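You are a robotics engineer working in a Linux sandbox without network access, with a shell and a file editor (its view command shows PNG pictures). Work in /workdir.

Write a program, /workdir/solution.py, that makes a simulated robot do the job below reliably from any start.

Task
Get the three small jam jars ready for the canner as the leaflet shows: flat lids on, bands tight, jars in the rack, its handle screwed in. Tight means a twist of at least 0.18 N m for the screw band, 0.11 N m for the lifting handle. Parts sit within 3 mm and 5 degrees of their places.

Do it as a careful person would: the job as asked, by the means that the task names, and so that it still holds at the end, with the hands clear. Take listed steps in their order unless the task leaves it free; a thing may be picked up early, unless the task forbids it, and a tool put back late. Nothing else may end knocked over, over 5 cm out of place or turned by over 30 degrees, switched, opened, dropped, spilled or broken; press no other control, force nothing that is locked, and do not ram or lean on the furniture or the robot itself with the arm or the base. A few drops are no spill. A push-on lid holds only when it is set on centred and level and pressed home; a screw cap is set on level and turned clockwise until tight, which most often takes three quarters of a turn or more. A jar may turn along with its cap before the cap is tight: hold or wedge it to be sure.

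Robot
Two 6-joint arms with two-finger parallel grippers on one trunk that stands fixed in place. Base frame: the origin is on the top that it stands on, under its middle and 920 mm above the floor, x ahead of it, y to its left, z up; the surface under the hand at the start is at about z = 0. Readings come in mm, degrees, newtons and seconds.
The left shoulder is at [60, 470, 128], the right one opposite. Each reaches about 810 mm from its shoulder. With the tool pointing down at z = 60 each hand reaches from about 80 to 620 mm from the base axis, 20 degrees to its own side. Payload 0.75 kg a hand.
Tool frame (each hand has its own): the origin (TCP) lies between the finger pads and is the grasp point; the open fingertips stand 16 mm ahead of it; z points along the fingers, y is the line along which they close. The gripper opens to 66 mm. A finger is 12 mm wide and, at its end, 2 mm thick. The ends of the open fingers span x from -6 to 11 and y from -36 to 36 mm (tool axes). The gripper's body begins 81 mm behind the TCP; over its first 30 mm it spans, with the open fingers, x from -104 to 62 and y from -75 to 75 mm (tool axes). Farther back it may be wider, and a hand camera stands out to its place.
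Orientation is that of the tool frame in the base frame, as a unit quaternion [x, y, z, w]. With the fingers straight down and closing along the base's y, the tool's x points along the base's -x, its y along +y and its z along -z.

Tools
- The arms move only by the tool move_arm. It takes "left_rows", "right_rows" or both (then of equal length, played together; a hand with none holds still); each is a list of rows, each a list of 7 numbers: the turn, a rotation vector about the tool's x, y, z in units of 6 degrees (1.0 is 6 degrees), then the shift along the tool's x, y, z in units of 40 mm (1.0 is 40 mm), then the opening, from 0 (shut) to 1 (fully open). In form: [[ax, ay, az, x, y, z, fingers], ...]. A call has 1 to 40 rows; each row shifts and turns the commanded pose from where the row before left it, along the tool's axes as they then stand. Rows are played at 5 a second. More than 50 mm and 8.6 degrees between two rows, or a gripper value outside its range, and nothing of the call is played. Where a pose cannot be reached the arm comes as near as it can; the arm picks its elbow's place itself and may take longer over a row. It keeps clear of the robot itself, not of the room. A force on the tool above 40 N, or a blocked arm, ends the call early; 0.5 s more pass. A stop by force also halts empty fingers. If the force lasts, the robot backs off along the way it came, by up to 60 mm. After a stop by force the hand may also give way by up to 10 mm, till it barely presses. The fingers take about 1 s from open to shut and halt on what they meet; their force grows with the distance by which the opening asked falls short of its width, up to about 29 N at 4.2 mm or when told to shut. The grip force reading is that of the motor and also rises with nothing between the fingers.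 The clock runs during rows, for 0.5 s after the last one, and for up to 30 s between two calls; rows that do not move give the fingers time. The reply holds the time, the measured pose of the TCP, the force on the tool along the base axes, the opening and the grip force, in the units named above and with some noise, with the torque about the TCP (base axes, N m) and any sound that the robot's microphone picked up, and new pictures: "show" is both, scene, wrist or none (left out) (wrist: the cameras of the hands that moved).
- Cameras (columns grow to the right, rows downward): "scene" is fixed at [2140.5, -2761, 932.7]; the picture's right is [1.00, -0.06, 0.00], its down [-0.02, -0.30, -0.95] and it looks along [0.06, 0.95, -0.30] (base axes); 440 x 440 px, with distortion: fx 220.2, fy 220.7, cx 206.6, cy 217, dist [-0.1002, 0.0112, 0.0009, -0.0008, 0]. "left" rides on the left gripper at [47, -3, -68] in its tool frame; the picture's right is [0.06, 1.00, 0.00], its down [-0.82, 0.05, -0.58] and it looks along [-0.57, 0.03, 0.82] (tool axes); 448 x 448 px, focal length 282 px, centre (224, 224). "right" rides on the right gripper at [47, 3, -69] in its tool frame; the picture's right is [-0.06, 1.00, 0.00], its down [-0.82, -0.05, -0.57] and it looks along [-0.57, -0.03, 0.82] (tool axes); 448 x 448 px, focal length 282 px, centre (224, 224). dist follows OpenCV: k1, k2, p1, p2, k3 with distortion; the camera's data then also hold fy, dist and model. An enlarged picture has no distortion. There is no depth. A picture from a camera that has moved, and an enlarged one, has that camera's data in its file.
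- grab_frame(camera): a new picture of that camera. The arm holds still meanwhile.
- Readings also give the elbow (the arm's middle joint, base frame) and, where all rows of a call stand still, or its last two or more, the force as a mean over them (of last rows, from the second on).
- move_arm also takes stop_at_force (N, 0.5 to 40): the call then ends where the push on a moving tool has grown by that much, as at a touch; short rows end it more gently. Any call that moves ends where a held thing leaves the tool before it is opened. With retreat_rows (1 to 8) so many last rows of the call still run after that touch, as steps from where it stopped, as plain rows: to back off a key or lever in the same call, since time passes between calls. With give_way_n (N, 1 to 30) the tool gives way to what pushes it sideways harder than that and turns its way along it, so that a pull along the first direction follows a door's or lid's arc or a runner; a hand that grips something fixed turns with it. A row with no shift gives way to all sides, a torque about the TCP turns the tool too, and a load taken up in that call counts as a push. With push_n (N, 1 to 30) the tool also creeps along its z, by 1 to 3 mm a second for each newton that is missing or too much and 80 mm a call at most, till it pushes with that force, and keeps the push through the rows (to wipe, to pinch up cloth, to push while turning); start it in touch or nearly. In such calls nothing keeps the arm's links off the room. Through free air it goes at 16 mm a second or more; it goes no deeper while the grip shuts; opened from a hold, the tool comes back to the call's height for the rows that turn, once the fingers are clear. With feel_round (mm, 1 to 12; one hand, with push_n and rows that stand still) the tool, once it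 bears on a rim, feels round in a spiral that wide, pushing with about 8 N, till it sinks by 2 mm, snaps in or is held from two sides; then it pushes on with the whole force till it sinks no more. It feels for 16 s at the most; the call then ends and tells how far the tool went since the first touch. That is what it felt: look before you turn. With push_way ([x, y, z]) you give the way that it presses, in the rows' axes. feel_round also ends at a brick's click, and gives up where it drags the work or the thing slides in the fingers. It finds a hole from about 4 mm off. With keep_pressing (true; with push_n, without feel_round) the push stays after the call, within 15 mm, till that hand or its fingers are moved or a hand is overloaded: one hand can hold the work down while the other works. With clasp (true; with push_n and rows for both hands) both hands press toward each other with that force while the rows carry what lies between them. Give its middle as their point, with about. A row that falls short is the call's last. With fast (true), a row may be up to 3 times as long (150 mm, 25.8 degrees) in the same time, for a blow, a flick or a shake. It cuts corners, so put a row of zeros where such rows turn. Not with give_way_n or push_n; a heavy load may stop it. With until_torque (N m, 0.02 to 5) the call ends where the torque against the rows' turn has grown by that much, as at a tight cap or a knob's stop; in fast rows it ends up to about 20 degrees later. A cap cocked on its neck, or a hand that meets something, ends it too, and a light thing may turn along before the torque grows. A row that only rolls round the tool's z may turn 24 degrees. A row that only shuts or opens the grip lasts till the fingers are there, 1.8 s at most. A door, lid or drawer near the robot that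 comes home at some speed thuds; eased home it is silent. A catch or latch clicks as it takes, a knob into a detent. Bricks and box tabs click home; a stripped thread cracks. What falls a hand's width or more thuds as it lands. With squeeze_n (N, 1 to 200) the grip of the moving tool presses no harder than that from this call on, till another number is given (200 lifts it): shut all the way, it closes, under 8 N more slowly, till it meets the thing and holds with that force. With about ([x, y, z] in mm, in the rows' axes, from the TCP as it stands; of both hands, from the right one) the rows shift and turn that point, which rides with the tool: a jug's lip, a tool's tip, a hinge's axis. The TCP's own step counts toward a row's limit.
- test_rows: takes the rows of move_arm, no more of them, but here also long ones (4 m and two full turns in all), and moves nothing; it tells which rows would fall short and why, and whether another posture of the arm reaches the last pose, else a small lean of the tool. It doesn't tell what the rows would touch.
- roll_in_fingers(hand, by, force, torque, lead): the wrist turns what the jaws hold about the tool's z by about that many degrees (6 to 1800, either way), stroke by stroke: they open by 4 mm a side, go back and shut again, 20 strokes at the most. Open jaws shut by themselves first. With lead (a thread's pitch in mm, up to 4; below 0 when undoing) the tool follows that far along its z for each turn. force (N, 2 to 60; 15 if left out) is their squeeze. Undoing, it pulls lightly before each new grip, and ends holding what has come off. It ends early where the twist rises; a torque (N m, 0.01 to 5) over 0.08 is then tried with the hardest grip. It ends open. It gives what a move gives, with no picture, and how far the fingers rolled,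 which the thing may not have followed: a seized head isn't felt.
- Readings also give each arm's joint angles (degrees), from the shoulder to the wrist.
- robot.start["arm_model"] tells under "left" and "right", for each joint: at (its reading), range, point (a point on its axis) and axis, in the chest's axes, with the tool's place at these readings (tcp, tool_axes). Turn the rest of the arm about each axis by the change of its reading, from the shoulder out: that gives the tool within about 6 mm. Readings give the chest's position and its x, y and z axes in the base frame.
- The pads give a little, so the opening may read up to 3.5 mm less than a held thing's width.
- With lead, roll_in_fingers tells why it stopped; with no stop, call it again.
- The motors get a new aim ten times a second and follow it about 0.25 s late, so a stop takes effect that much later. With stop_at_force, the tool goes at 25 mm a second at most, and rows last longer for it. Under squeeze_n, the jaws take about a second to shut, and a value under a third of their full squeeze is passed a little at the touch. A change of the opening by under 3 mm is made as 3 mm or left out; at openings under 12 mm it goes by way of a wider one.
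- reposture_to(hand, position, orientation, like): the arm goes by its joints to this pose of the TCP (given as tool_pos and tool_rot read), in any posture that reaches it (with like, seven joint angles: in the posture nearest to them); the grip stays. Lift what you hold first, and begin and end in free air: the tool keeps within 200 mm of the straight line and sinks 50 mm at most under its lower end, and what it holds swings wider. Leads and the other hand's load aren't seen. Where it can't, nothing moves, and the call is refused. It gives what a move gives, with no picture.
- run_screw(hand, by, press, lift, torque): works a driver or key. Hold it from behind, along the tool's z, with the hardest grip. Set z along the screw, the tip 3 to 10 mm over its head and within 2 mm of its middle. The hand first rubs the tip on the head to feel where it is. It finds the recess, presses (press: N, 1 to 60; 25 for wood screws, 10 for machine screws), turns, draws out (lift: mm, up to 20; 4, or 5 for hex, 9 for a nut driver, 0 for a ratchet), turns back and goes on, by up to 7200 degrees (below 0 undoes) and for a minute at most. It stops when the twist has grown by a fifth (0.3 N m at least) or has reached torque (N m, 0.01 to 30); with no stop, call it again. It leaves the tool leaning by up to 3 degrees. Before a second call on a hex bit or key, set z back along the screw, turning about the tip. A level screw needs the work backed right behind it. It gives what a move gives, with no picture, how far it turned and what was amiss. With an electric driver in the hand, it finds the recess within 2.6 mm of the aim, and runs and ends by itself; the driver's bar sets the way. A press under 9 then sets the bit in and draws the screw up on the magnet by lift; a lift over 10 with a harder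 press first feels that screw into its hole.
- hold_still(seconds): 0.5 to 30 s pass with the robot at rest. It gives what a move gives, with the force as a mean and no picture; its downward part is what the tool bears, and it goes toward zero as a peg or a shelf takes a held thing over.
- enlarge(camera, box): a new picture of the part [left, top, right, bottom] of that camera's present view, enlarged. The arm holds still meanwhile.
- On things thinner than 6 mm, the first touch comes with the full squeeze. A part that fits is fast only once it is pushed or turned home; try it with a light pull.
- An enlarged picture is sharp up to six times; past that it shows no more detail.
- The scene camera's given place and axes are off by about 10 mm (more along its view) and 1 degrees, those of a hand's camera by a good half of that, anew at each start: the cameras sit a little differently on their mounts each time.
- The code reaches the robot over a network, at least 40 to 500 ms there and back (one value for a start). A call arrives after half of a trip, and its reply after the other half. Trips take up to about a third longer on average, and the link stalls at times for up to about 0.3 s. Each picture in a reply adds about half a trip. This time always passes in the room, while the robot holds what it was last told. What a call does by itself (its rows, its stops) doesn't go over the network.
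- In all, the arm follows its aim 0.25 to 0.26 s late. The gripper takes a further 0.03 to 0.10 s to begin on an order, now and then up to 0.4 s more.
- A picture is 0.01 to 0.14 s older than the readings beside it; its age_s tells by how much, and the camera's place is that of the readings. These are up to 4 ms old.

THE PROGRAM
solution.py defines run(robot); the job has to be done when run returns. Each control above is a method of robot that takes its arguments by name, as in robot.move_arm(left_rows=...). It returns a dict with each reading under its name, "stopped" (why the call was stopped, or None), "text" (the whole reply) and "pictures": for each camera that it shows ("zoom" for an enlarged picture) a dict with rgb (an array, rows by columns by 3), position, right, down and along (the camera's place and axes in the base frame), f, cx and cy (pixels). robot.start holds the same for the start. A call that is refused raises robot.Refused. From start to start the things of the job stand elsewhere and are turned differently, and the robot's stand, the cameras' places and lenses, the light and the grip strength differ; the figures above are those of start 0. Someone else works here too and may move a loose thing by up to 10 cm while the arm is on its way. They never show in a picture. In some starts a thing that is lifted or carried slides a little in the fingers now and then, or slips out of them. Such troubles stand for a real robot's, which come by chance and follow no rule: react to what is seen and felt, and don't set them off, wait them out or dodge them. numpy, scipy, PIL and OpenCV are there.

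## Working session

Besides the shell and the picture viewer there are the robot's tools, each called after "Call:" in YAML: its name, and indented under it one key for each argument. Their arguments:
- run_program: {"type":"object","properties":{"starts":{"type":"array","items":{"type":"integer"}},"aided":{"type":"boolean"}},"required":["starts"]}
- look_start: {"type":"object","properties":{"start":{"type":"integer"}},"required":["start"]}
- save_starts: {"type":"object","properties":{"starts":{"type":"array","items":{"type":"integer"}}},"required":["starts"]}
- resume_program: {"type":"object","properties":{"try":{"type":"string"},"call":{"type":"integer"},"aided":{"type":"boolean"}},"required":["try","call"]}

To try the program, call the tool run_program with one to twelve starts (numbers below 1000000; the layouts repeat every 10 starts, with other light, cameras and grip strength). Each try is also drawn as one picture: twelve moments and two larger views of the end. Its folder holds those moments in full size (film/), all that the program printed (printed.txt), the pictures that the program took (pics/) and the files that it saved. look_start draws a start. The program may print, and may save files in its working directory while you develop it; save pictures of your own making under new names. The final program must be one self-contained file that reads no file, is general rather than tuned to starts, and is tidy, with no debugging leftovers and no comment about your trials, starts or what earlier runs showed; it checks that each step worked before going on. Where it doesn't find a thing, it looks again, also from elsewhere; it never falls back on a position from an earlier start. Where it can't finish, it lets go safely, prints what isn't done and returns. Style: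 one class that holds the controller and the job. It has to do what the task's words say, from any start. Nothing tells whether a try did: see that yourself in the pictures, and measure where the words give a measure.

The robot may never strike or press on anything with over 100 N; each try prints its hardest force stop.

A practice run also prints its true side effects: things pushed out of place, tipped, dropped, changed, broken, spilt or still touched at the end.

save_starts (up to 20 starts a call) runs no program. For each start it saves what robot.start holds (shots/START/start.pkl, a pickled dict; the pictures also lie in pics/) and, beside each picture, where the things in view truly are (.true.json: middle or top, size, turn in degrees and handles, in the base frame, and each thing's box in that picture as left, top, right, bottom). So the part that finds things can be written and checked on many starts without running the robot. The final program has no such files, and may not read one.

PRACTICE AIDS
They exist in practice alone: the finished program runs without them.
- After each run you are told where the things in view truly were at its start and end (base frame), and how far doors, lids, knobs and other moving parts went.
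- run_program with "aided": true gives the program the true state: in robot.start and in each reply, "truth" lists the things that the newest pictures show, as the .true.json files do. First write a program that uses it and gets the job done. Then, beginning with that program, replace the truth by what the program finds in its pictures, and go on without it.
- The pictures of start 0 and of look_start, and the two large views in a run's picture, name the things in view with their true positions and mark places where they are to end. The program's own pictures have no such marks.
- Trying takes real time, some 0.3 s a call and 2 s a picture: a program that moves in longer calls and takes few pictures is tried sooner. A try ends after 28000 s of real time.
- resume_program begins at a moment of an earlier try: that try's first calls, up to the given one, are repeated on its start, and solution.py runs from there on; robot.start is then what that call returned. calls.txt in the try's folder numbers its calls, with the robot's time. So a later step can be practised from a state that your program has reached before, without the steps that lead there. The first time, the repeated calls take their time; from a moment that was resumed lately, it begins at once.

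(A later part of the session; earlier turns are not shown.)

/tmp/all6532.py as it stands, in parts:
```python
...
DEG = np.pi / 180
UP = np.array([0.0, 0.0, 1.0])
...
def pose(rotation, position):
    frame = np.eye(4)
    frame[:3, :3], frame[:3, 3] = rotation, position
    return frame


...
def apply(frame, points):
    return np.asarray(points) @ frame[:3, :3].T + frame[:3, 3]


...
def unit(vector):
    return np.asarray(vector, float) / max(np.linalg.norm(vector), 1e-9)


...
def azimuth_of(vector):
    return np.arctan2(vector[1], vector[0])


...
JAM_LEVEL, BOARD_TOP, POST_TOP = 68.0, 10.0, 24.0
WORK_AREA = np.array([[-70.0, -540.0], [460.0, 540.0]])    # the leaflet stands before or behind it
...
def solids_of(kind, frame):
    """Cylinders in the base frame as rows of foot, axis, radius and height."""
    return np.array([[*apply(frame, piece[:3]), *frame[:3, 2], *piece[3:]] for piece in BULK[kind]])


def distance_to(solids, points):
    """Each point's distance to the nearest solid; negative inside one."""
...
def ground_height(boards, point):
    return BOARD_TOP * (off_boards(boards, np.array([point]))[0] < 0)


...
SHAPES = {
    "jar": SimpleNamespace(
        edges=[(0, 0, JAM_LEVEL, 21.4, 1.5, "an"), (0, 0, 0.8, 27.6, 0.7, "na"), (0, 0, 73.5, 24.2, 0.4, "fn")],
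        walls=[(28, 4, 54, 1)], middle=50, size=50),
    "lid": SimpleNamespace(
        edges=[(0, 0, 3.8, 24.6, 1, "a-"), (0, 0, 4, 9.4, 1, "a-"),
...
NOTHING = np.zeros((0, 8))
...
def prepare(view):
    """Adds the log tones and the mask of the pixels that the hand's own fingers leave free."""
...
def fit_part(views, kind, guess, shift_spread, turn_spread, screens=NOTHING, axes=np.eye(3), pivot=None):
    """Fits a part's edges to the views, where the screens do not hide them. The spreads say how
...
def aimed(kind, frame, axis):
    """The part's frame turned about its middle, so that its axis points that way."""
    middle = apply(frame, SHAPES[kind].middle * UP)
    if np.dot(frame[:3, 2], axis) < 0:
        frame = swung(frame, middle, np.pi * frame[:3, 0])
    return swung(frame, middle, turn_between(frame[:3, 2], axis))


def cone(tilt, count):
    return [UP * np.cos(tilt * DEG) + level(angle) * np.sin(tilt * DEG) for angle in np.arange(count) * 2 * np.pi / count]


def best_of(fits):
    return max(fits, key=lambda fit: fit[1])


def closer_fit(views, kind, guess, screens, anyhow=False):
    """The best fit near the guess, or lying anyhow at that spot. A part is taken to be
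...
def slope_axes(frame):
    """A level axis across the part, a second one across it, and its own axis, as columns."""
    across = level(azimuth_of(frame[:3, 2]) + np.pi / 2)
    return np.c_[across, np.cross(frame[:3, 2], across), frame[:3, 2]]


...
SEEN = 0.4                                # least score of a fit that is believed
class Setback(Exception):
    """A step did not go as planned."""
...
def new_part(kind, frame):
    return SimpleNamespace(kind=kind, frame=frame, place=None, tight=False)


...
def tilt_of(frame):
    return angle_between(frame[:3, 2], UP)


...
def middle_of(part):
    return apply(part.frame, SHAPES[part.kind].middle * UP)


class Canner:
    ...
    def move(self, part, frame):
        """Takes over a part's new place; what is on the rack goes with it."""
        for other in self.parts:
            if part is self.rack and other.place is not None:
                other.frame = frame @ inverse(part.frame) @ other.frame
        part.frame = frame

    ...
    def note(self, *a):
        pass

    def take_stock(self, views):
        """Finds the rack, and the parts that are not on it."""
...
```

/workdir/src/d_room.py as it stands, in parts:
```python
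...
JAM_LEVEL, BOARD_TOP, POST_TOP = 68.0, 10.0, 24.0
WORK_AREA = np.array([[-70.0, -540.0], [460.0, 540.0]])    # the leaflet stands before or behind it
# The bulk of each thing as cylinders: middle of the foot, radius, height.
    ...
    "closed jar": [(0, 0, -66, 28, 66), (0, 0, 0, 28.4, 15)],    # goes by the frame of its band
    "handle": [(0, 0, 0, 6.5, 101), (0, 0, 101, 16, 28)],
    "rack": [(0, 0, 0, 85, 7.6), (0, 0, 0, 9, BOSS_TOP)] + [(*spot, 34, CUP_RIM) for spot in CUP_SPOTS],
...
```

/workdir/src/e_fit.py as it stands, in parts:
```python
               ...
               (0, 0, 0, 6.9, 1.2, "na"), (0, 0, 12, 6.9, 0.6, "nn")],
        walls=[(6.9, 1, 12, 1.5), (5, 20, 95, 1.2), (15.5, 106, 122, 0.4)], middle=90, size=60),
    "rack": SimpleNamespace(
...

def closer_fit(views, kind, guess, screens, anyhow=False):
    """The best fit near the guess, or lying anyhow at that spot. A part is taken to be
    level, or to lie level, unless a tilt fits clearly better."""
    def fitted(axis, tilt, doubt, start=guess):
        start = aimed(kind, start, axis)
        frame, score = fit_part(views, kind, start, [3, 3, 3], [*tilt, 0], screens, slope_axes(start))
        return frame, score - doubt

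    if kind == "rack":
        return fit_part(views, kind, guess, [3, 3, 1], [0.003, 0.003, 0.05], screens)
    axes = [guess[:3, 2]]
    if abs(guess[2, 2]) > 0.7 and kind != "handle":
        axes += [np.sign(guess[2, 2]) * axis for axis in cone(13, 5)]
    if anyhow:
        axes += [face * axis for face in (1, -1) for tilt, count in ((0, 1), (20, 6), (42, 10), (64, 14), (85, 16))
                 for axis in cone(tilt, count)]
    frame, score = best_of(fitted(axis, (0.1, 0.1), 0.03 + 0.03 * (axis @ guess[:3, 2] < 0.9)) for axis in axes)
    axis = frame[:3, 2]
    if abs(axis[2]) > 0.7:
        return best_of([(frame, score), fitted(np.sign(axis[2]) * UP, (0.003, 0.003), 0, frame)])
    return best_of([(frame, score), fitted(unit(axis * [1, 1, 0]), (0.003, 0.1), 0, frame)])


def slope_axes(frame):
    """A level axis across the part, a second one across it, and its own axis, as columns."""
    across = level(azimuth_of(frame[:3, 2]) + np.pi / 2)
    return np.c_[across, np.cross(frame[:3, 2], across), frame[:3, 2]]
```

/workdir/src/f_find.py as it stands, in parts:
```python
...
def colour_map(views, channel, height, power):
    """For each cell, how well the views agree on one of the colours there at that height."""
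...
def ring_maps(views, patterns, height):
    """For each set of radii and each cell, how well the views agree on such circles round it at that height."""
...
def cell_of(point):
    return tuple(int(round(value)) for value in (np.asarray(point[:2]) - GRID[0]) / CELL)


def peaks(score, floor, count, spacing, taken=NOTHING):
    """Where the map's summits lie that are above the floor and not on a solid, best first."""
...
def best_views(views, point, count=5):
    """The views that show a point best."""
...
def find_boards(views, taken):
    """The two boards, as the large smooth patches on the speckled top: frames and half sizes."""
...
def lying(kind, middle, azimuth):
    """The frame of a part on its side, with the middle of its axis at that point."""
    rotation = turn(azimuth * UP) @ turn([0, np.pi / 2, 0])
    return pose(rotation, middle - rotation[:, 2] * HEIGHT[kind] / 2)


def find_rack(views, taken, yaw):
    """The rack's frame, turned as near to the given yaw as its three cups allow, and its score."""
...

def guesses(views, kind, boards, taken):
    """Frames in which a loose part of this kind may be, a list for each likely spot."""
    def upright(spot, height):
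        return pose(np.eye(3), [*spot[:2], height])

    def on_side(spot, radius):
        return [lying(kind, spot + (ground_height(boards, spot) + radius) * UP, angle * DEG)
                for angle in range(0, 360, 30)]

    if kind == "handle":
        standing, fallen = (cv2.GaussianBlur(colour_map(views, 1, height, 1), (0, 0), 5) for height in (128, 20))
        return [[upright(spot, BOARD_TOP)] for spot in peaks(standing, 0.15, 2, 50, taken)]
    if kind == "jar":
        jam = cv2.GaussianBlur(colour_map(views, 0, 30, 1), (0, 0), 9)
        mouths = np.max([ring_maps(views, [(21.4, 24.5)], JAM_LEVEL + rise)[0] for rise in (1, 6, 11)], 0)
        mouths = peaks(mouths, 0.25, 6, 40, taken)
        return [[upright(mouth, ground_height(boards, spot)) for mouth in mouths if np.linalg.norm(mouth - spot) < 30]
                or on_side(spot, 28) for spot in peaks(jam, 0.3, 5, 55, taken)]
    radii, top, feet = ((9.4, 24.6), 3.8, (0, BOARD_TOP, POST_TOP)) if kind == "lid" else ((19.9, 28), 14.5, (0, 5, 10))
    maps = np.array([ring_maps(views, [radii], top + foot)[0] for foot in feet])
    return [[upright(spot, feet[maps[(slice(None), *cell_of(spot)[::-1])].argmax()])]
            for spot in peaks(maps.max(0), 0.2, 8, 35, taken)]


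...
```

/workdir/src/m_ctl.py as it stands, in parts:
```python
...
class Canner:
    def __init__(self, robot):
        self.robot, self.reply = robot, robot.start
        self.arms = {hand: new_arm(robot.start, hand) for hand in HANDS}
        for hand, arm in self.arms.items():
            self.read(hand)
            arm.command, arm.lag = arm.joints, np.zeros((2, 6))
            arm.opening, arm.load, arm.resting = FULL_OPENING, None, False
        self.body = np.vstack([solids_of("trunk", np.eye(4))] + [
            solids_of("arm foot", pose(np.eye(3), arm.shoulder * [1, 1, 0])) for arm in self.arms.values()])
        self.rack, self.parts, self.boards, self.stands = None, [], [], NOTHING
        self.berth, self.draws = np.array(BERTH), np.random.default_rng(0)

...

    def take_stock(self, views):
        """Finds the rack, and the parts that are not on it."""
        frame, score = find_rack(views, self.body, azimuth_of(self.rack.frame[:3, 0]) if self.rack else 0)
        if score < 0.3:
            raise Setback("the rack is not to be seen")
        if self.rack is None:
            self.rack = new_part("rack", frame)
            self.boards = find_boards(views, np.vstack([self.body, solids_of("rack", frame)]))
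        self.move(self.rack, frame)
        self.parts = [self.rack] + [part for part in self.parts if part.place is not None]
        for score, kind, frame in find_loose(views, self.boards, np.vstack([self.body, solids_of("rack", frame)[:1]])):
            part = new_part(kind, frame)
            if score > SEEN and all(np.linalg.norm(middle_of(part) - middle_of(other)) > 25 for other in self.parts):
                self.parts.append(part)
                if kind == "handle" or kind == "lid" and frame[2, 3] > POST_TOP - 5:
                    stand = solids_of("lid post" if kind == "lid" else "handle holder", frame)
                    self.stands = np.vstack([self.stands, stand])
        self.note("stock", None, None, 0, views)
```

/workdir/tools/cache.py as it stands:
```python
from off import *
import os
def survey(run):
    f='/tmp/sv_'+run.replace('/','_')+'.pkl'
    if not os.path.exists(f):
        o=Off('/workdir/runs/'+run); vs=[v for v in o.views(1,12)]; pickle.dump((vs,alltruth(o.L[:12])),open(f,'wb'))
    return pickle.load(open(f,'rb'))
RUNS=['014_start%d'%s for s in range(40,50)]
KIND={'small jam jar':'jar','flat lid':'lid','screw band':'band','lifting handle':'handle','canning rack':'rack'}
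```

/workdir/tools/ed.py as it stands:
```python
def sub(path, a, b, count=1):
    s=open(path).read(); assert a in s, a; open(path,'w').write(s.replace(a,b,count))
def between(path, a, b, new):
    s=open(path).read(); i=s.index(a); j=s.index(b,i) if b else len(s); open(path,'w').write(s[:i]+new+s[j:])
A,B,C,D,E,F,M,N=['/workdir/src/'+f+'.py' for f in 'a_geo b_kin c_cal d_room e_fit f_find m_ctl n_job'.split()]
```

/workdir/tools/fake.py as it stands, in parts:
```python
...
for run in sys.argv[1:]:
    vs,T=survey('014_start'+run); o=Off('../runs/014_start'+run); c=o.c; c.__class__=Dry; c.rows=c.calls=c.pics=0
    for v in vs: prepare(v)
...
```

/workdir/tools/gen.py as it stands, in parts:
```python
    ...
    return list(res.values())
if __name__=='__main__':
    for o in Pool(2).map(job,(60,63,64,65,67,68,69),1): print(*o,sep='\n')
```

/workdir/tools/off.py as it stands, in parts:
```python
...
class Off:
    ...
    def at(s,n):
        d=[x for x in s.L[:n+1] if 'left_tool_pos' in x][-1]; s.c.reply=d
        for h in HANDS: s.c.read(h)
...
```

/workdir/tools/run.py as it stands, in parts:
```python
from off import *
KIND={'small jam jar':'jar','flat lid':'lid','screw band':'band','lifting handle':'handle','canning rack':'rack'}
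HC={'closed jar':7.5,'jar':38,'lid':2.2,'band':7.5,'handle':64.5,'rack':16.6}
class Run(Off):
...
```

```bash
cd /workdir && cp -r src old/src_ctx5a && cd tools && cat > t_.py <<'E'
from ed import *
# ---- fitting
between(E,'def closer_fit','def slope_axes','''def closer_fit(views, kind, guess, screens, anyhow=False):
    """The best fit near the guess, or lying anyhow at that spot. A part is taken to be
    level, or to lie level, unless a tilt fits clearly better."""
    def fitted(axis, tilt, doubt, start=guess):
        start = aimed(kind, start, axis)
        shift = [3, 3, 6 if kind == "jar" and abs(axis[2]) < 0.7 else 3]
        frame, score = fit_part(views, kind, start, shift, [*tilt, 0], screens, slope_axes(start))
        return frame, score - doubt

    if kind == "rack":
        return fit_part(views, kind, guess, [3, 3, 1], [0.003, 0.003, 0.05], screens)
    axes = [guess[:3, 2]] + [-guess[:3, 2]] * (kind in DISCS)
    if abs(guess[2, 2]) > 0.7 and kind != "handle":
        axes += [np.sign(guess[2, 2]) * axis for axis in cone(13, 5)]
    if anyhow:
        axes += [face * axis for face in (1, -1) for tilt, count in ((0, 1), (20, 6), (42, 10), (64, 14), (85, 16))
                 for axis in cone(tilt, count)]
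    frame, score = best_of(fitted(axis, (0.1, 0.1), 0.03 + 0.03 * (axis @ guess[:3, 2] < 0.9)) for axis in axes)
    axis = frame[:3, 2]
    if abs(axis[2]) > 0.7:
        return best_of([(frame, score), fitted(np.sign(axis[2]) * UP, (0.003, 0.003), 0, frame)])
    return best_of([(frame, score), fitted(unit(axis * [1, 1, 0]), (0.003, 0.1), 0, frame)])


''')
sub(E,'middle=90, size=60','middle=112, size=75')
sub(D,'WORK_AREA = ','DISCS = ("lid", "band")\nWORK_AREA = ')
sub(D,'''[(0, 0, 0, 6.5, 101), (0, 0, 101, 16, 28)]''','''[(0, 0, 0, 6.5, 101), (0, 0, 101, 15.7, 28)]''')
# ---- finding
between(F,'def guesses(',None,'''def summits(maps, heights, floor, count, spacing, taken):
    """The peaks of maps for several heights, each at the height where it is strongest."""
    return [spot + heights[np.argmax(maps[(slice(None), *cell_of(spot)[::-1])])] * UP
            for spot in peaks(maps.max(0), floor, count, spacing, taken)]


def guesses(views, kind, boards, taken):
    """Frames in which a loose part of this kind may be, a list for each likely spot."""
    def about(middle, axes):
        return [aimed(kind, pose(np.eye(3), middle - SHAPES[kind].middle * UP), axis) for axis in axes]

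    def patches(colour, heights, blur):
        return np.array([cv2.GaussianBlur(colour_map(views, colour, height, 1), (0, 0), blur) for height in heights])

    if kind == "handle":
        heights = (16, 40, 70, 100, 122, 140)
        return [about(spot, [UP] if spot[2] > 110 else cone(85, 18) + cone(45, 12) * int(spot[2] > 50))
                for spot in summits(patches(1, heights, 5), heights, 0.15, 4, 40, taken)]
    if kind == "jar":
        heights = JAM_LEVEL + np.array([1, 6, 11])
        mouths = np.array([ring_maps(views, [(21.4, 24.5)], height)[0] for height in heights])
        mouths = summits(mouths, heights, 0.25, 8, 40, taken)
        return [[pose(np.eye(3), mouth - JAM_LEVEL * UP) for mouth in mouths if np.hypot(*(mouth - spot)[:2]) < 30]
                + [lying(kind, spot + (ground_height(boards, spot) + 28) * UP, angle * DEG) for angle in range(0, 360, 30)]
                for spot in peaks(patches(0, [30], 9)[0], 0.3, 5, 55, taken)]
    patterns, top = ([(9.4, 24.6), (19.5, 24.6)], 1) if kind == "lid" else ([(19.9, 28), (27.4,)], 5)
    heights = (3, 8, 13, 18, 23, 28, 33, 87, 96)
    maps = np.array([ring_maps(views, patterns, height).max(0) for height in heights])
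    return [about(spot - top * UP, [UP, -UP]) for spot in summits(maps, heights, 0.2, 16, 25, taken)]


def find_loose(views, kind, boards, taken):
    """All that looks like a loose part of this kind, as (score, kind, frame)."""
    found = []
    for frames in guesses(views, kind, boards, taken):
        near = best_views(views, apply(frames[0], SHAPES[kind].middle * UP))
        frame, score = best_of(fit_part(near, kind, frame, [3, 3, 3], [0.13, 0.13, 0], axes=frame[:3, :3])
                               for frame in frames)
        if np.all((WORK_AREA[0] + 12 < frame[:2, 3]) & (frame[:2, 3] < WORK_AREA[1] - 10)):
            found.append((score, kind, frame))
    return found


''')
between(M,'    def take_stock',None,'''    def take_stock(self, views):
        """Finds the rack and the loose parts. Returns what may be a part but is not sure to be."""
        frame, score = find_rack(views, self.body, azimuth_of(self.rack.frame[:3, 0]) if self.rack else 0)
        if score < 0.3:
            raise Setback("the rack is not to be seen")
        first = self.rack is None
        if first:
            self.rack = new_part("rack", frame)
            self.boards = find_boards(views, np.vstack([self.body, solids_of("rack", frame)]))
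        self.move(self.rack, frame)
        self.parts, doubtful = [self.rack] + [part for part in self.parts if part.place is not None], []
        found = [fit for kind in (*DISCS, "jar", "handle") for fit in find_loose(views, kind, self.boards, self.body)]
        for score, kind, frame in sorted(found, key=lambda fit: -fit[0]):
            part = new_part(kind, frame)
            if self.is_new(part):
                missed = any(np.linalg.norm(middle_of(part) - spot) < 12 for spot in self.misses)
                (self.parts if score > SEEN and not missed else doubtful).append(part)
        for part in self.parts * first:
            if part.kind == "handle" or part.kind == "lid" and part.frame[2, 3] > POST_TOP - 5:
                stand = solids_of("lid post" if part.kind == "lid" else "handle holder", aimed(part.kind, part.frame, UP))
                self.stands = np.vstack([self.stands, stand])
        self.note("stock", None, None, 0, views, [(s, k, f) for s, k, f in found])
        return doubtful

    def is_new(self, part):
        """Tells whether no known part takes up the place of this one."""
        known = np.vstack([NOTHING] + [solids_of(other.kind, other.frame) for other in self.parts[1:]])
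        return distance_to(known, np.array([middle_of(part)]))[0] > 3

''')
sub(M,'''        self.rack, self.parts, self.boards, self.stands = None, [], [], NOTHING
''','''        self.rack, self.parts, self.boards, self.stands, self.misses = None, [], [], NOTHING, []
''')
E
python3 t_.py; cat > st.py <<'E'
from run import *
import time
from multiprocessing import Pool
from cache import survey
def job(a):
    out=[]
    if a.startswith('014'):
        vs,T=survey(a); r=Off('../runs/'+a); [prepare(v) for v in vs]; r.at(11); c=r.c; G=np.eye(4); tol=14
    else:
        r=Run(a); n=[n for n in r.N if n['what'] in('survey','stock')][-1]; vs=r.vs(n); c=r.c; G=r.G; tol=7; T=[]
        for d in r.L[n['views'][0][0]:n['views'][-1][0]+1]:
            for t in d.get('truth',[]):
                if t['name'] in KIND: T=[u for u in T if u['name']!=t['name'] or np.linalg.norm(np.subtract(t['centre'],u['centre']))>(12 if t['name']!='lifting handle' else 999)]+[t]
        c.parts=[new_part(k,F) for k,F,p in n['parts'] if k=='rack' or p is not None]; c.rack=c.parts[0]; c.boards=n['boards']; c.stands=n['stands']
        for p in c.parts[1:]: p.place=0
    t0=time.time(); c.note=lambda *x: setattr(c,'found',x[-1]); D=c.take_stock(vs); used=set(); sc=lambda p:([s for s,k,f in c.found if f is p.frame]+[9])[0]
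    cen=lambda p: apply(G@p.frame,HC[p.kind]*UP); o='%s %.0fs:'%(a[-2:],time.time()-t0); good=[]
    for t in T:
        k=KIND.get(t['name'])
        if k in(None,'rack'): continue
        m=[p for p in c.parts if p.kind.replace('closed jar','band')==k and np.linalg.norm(cen(p)-t['centre'])<tol+8*(k in('jar','handle'))]
        if m:
            used.add(id(m[0])); good.append(sc(m[0]))
            if abs(tilt_of(m[0].frame)/DEG-t['tilt'])>15: o+=' [%s t%d as t%d]'%(k,t['tilt'],tilt_of(m[0].frame)/DEG)
        else:
            DD=[p for p in D if p.kind==k and c.is_new(p)]; m=[(i,round(float(sc(p)),2)) for i,p in enumerate(DD) if np.linalg.norm(cen(p)-t['centre'])<(15 if k in DISCS else 60)]
            o+=' MISS %s %s t%d doubtful%s'%(k,np.round(t['centre']),t['tilt'],m[:1])
    for p in c.parts[1:]:
        if id(p) not in used and p.place is None: o+=' EXTRA %s %s t%d %.2f'%(p.kind,cen(p).round(),tilt_of(p.frame)/DEG,sc(p))
    return o+' min %.2f'%min(good)
if __name__=='__main__':
    for o in Pool(2).imap(job,sys.argv[1:],1): print(o,flush=True)
E
export OMP_NUM_THREADS=1 OPENBLAS_NUM_THREADS=1; time python3 st.py 025_start6{0,3,4,5,7,8,9} 023_start5{2,3,4,8} 014_start4{0,1,2,3,4,5,6,7,8,9}
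```

```text
60 34s: MISS lid [179.  24.  84.] t0 doubtful[] EXTRA lid [ -2. 271.  89.] t165 0.41 min 0.54
63 37s: EXTRA band [ 397. -102.    6.] t178 0.60 EXTRA band [ 381. -117.   25.] t7 0.41 EXTRA lid [ 288. -122.    6.] t12 0.40 min 0.55
64 36s: MISS band [ 265. -307.   32.] t32 doubtful[] EXTRA lid [235.  20.   9.] t6 0.42 min 0.52
65 38s: MISS lid [305. -72.  84.] t0 doubtful[] MISS band [ 306. -324.   18.] t180 doubtful[] EXTRA lid [ 306. -324.   13.] t177 0.72 EXTRA jar [ -56. -429.   25.] t95 0.47 EXTRA lid [ 286. -122.    5.] t4 0.44 min 0.56
67 34s: MISS lid [159.  78.   2.] t0 doubtful[] EXTRA band [191. -35.  14.] t176 0.43 min 0.49
68 37s: MISS lid [216. -32.  84.] t0 doubtful[] MISS band [ 289. -169.   29.] t101 doubtful[] EXTRA lid [ 271. -121.    4.] t18 0.50 min 0.55
69 48s: MISS lid [ 305. -115.    9.] t165 doubtful[] MISS band [ 323. -126.   15.] t165 doubtful[] EXTRA band [ 322. -123.   -0.] t12 0.55 EXTRA lid [308. -79.   6.] t15 0.45 EXTRA jar [263. -37.  33.] t101 0.41 min 0.59multiprocessing.pool.RemoteTraceback: 
"""
Traceback (most recent call last):
  File "/workdir/tools/st.py", line 30, in job
    return o+' min %.2f'%min(good)
                         ~~~^^^^^^
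ValueError: min() iterable argument is empty
"""

The above exception was the direct cause of the following exception:

Traceback (most recent call last):
  File "/workdir/tools/st.py", line 32, in <module>
    for o in Pool(2).imap(job,sys.argv[1:],1): print(o,flush=True)
             ~~~~~~~~~~~~^^^^^^^^^^^^^^^^^^^^
ValueError: min() iterable argument is empty

real	2m34.107s
user	4m58.505s
sys	0m5.885s
```

```bash
cd /workdir && ls && wc -l src/*.py && cat build.sh && ls runs | tail -30
```

```text
build.sh
ex
old
pics
runs
shots
solution.py
src
start0
tools
v
   92 src/a_geo.py
  118 src/b_kin.py
  145 src/c_cal.py
  103 src/d_room.py
  194 src/e_fit.py
  161 src/f_find.py
  556 src/m_ctl.py
  408 src/n_job.py
 1777 total
#!/bin/bash
# build.sh            -> final solution ; build.sh ex/x.py -> dev build with harness
cd /workdir; cat src/*.py > solution.py
if [ -n "$1" ]; then cat ex/dev.py "$@" >> solution.py; fi
python3 -c "import ast;ast.parse(open('solution.py').read())"
019_start0
020_start0
021_start0
021_start1
022_start2
022_start4
022_start9
023_start50
023_start51
023_start52
023_start53
023_start54
023_start55
023_start56
023_start57
023_start58
023_start59
024_start50
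024_start51
024_start53
025_start60
025_start61
025_start62
025_start63
025_start64
025_start65
025_start66
025_start67
025_start68
025_start69
```

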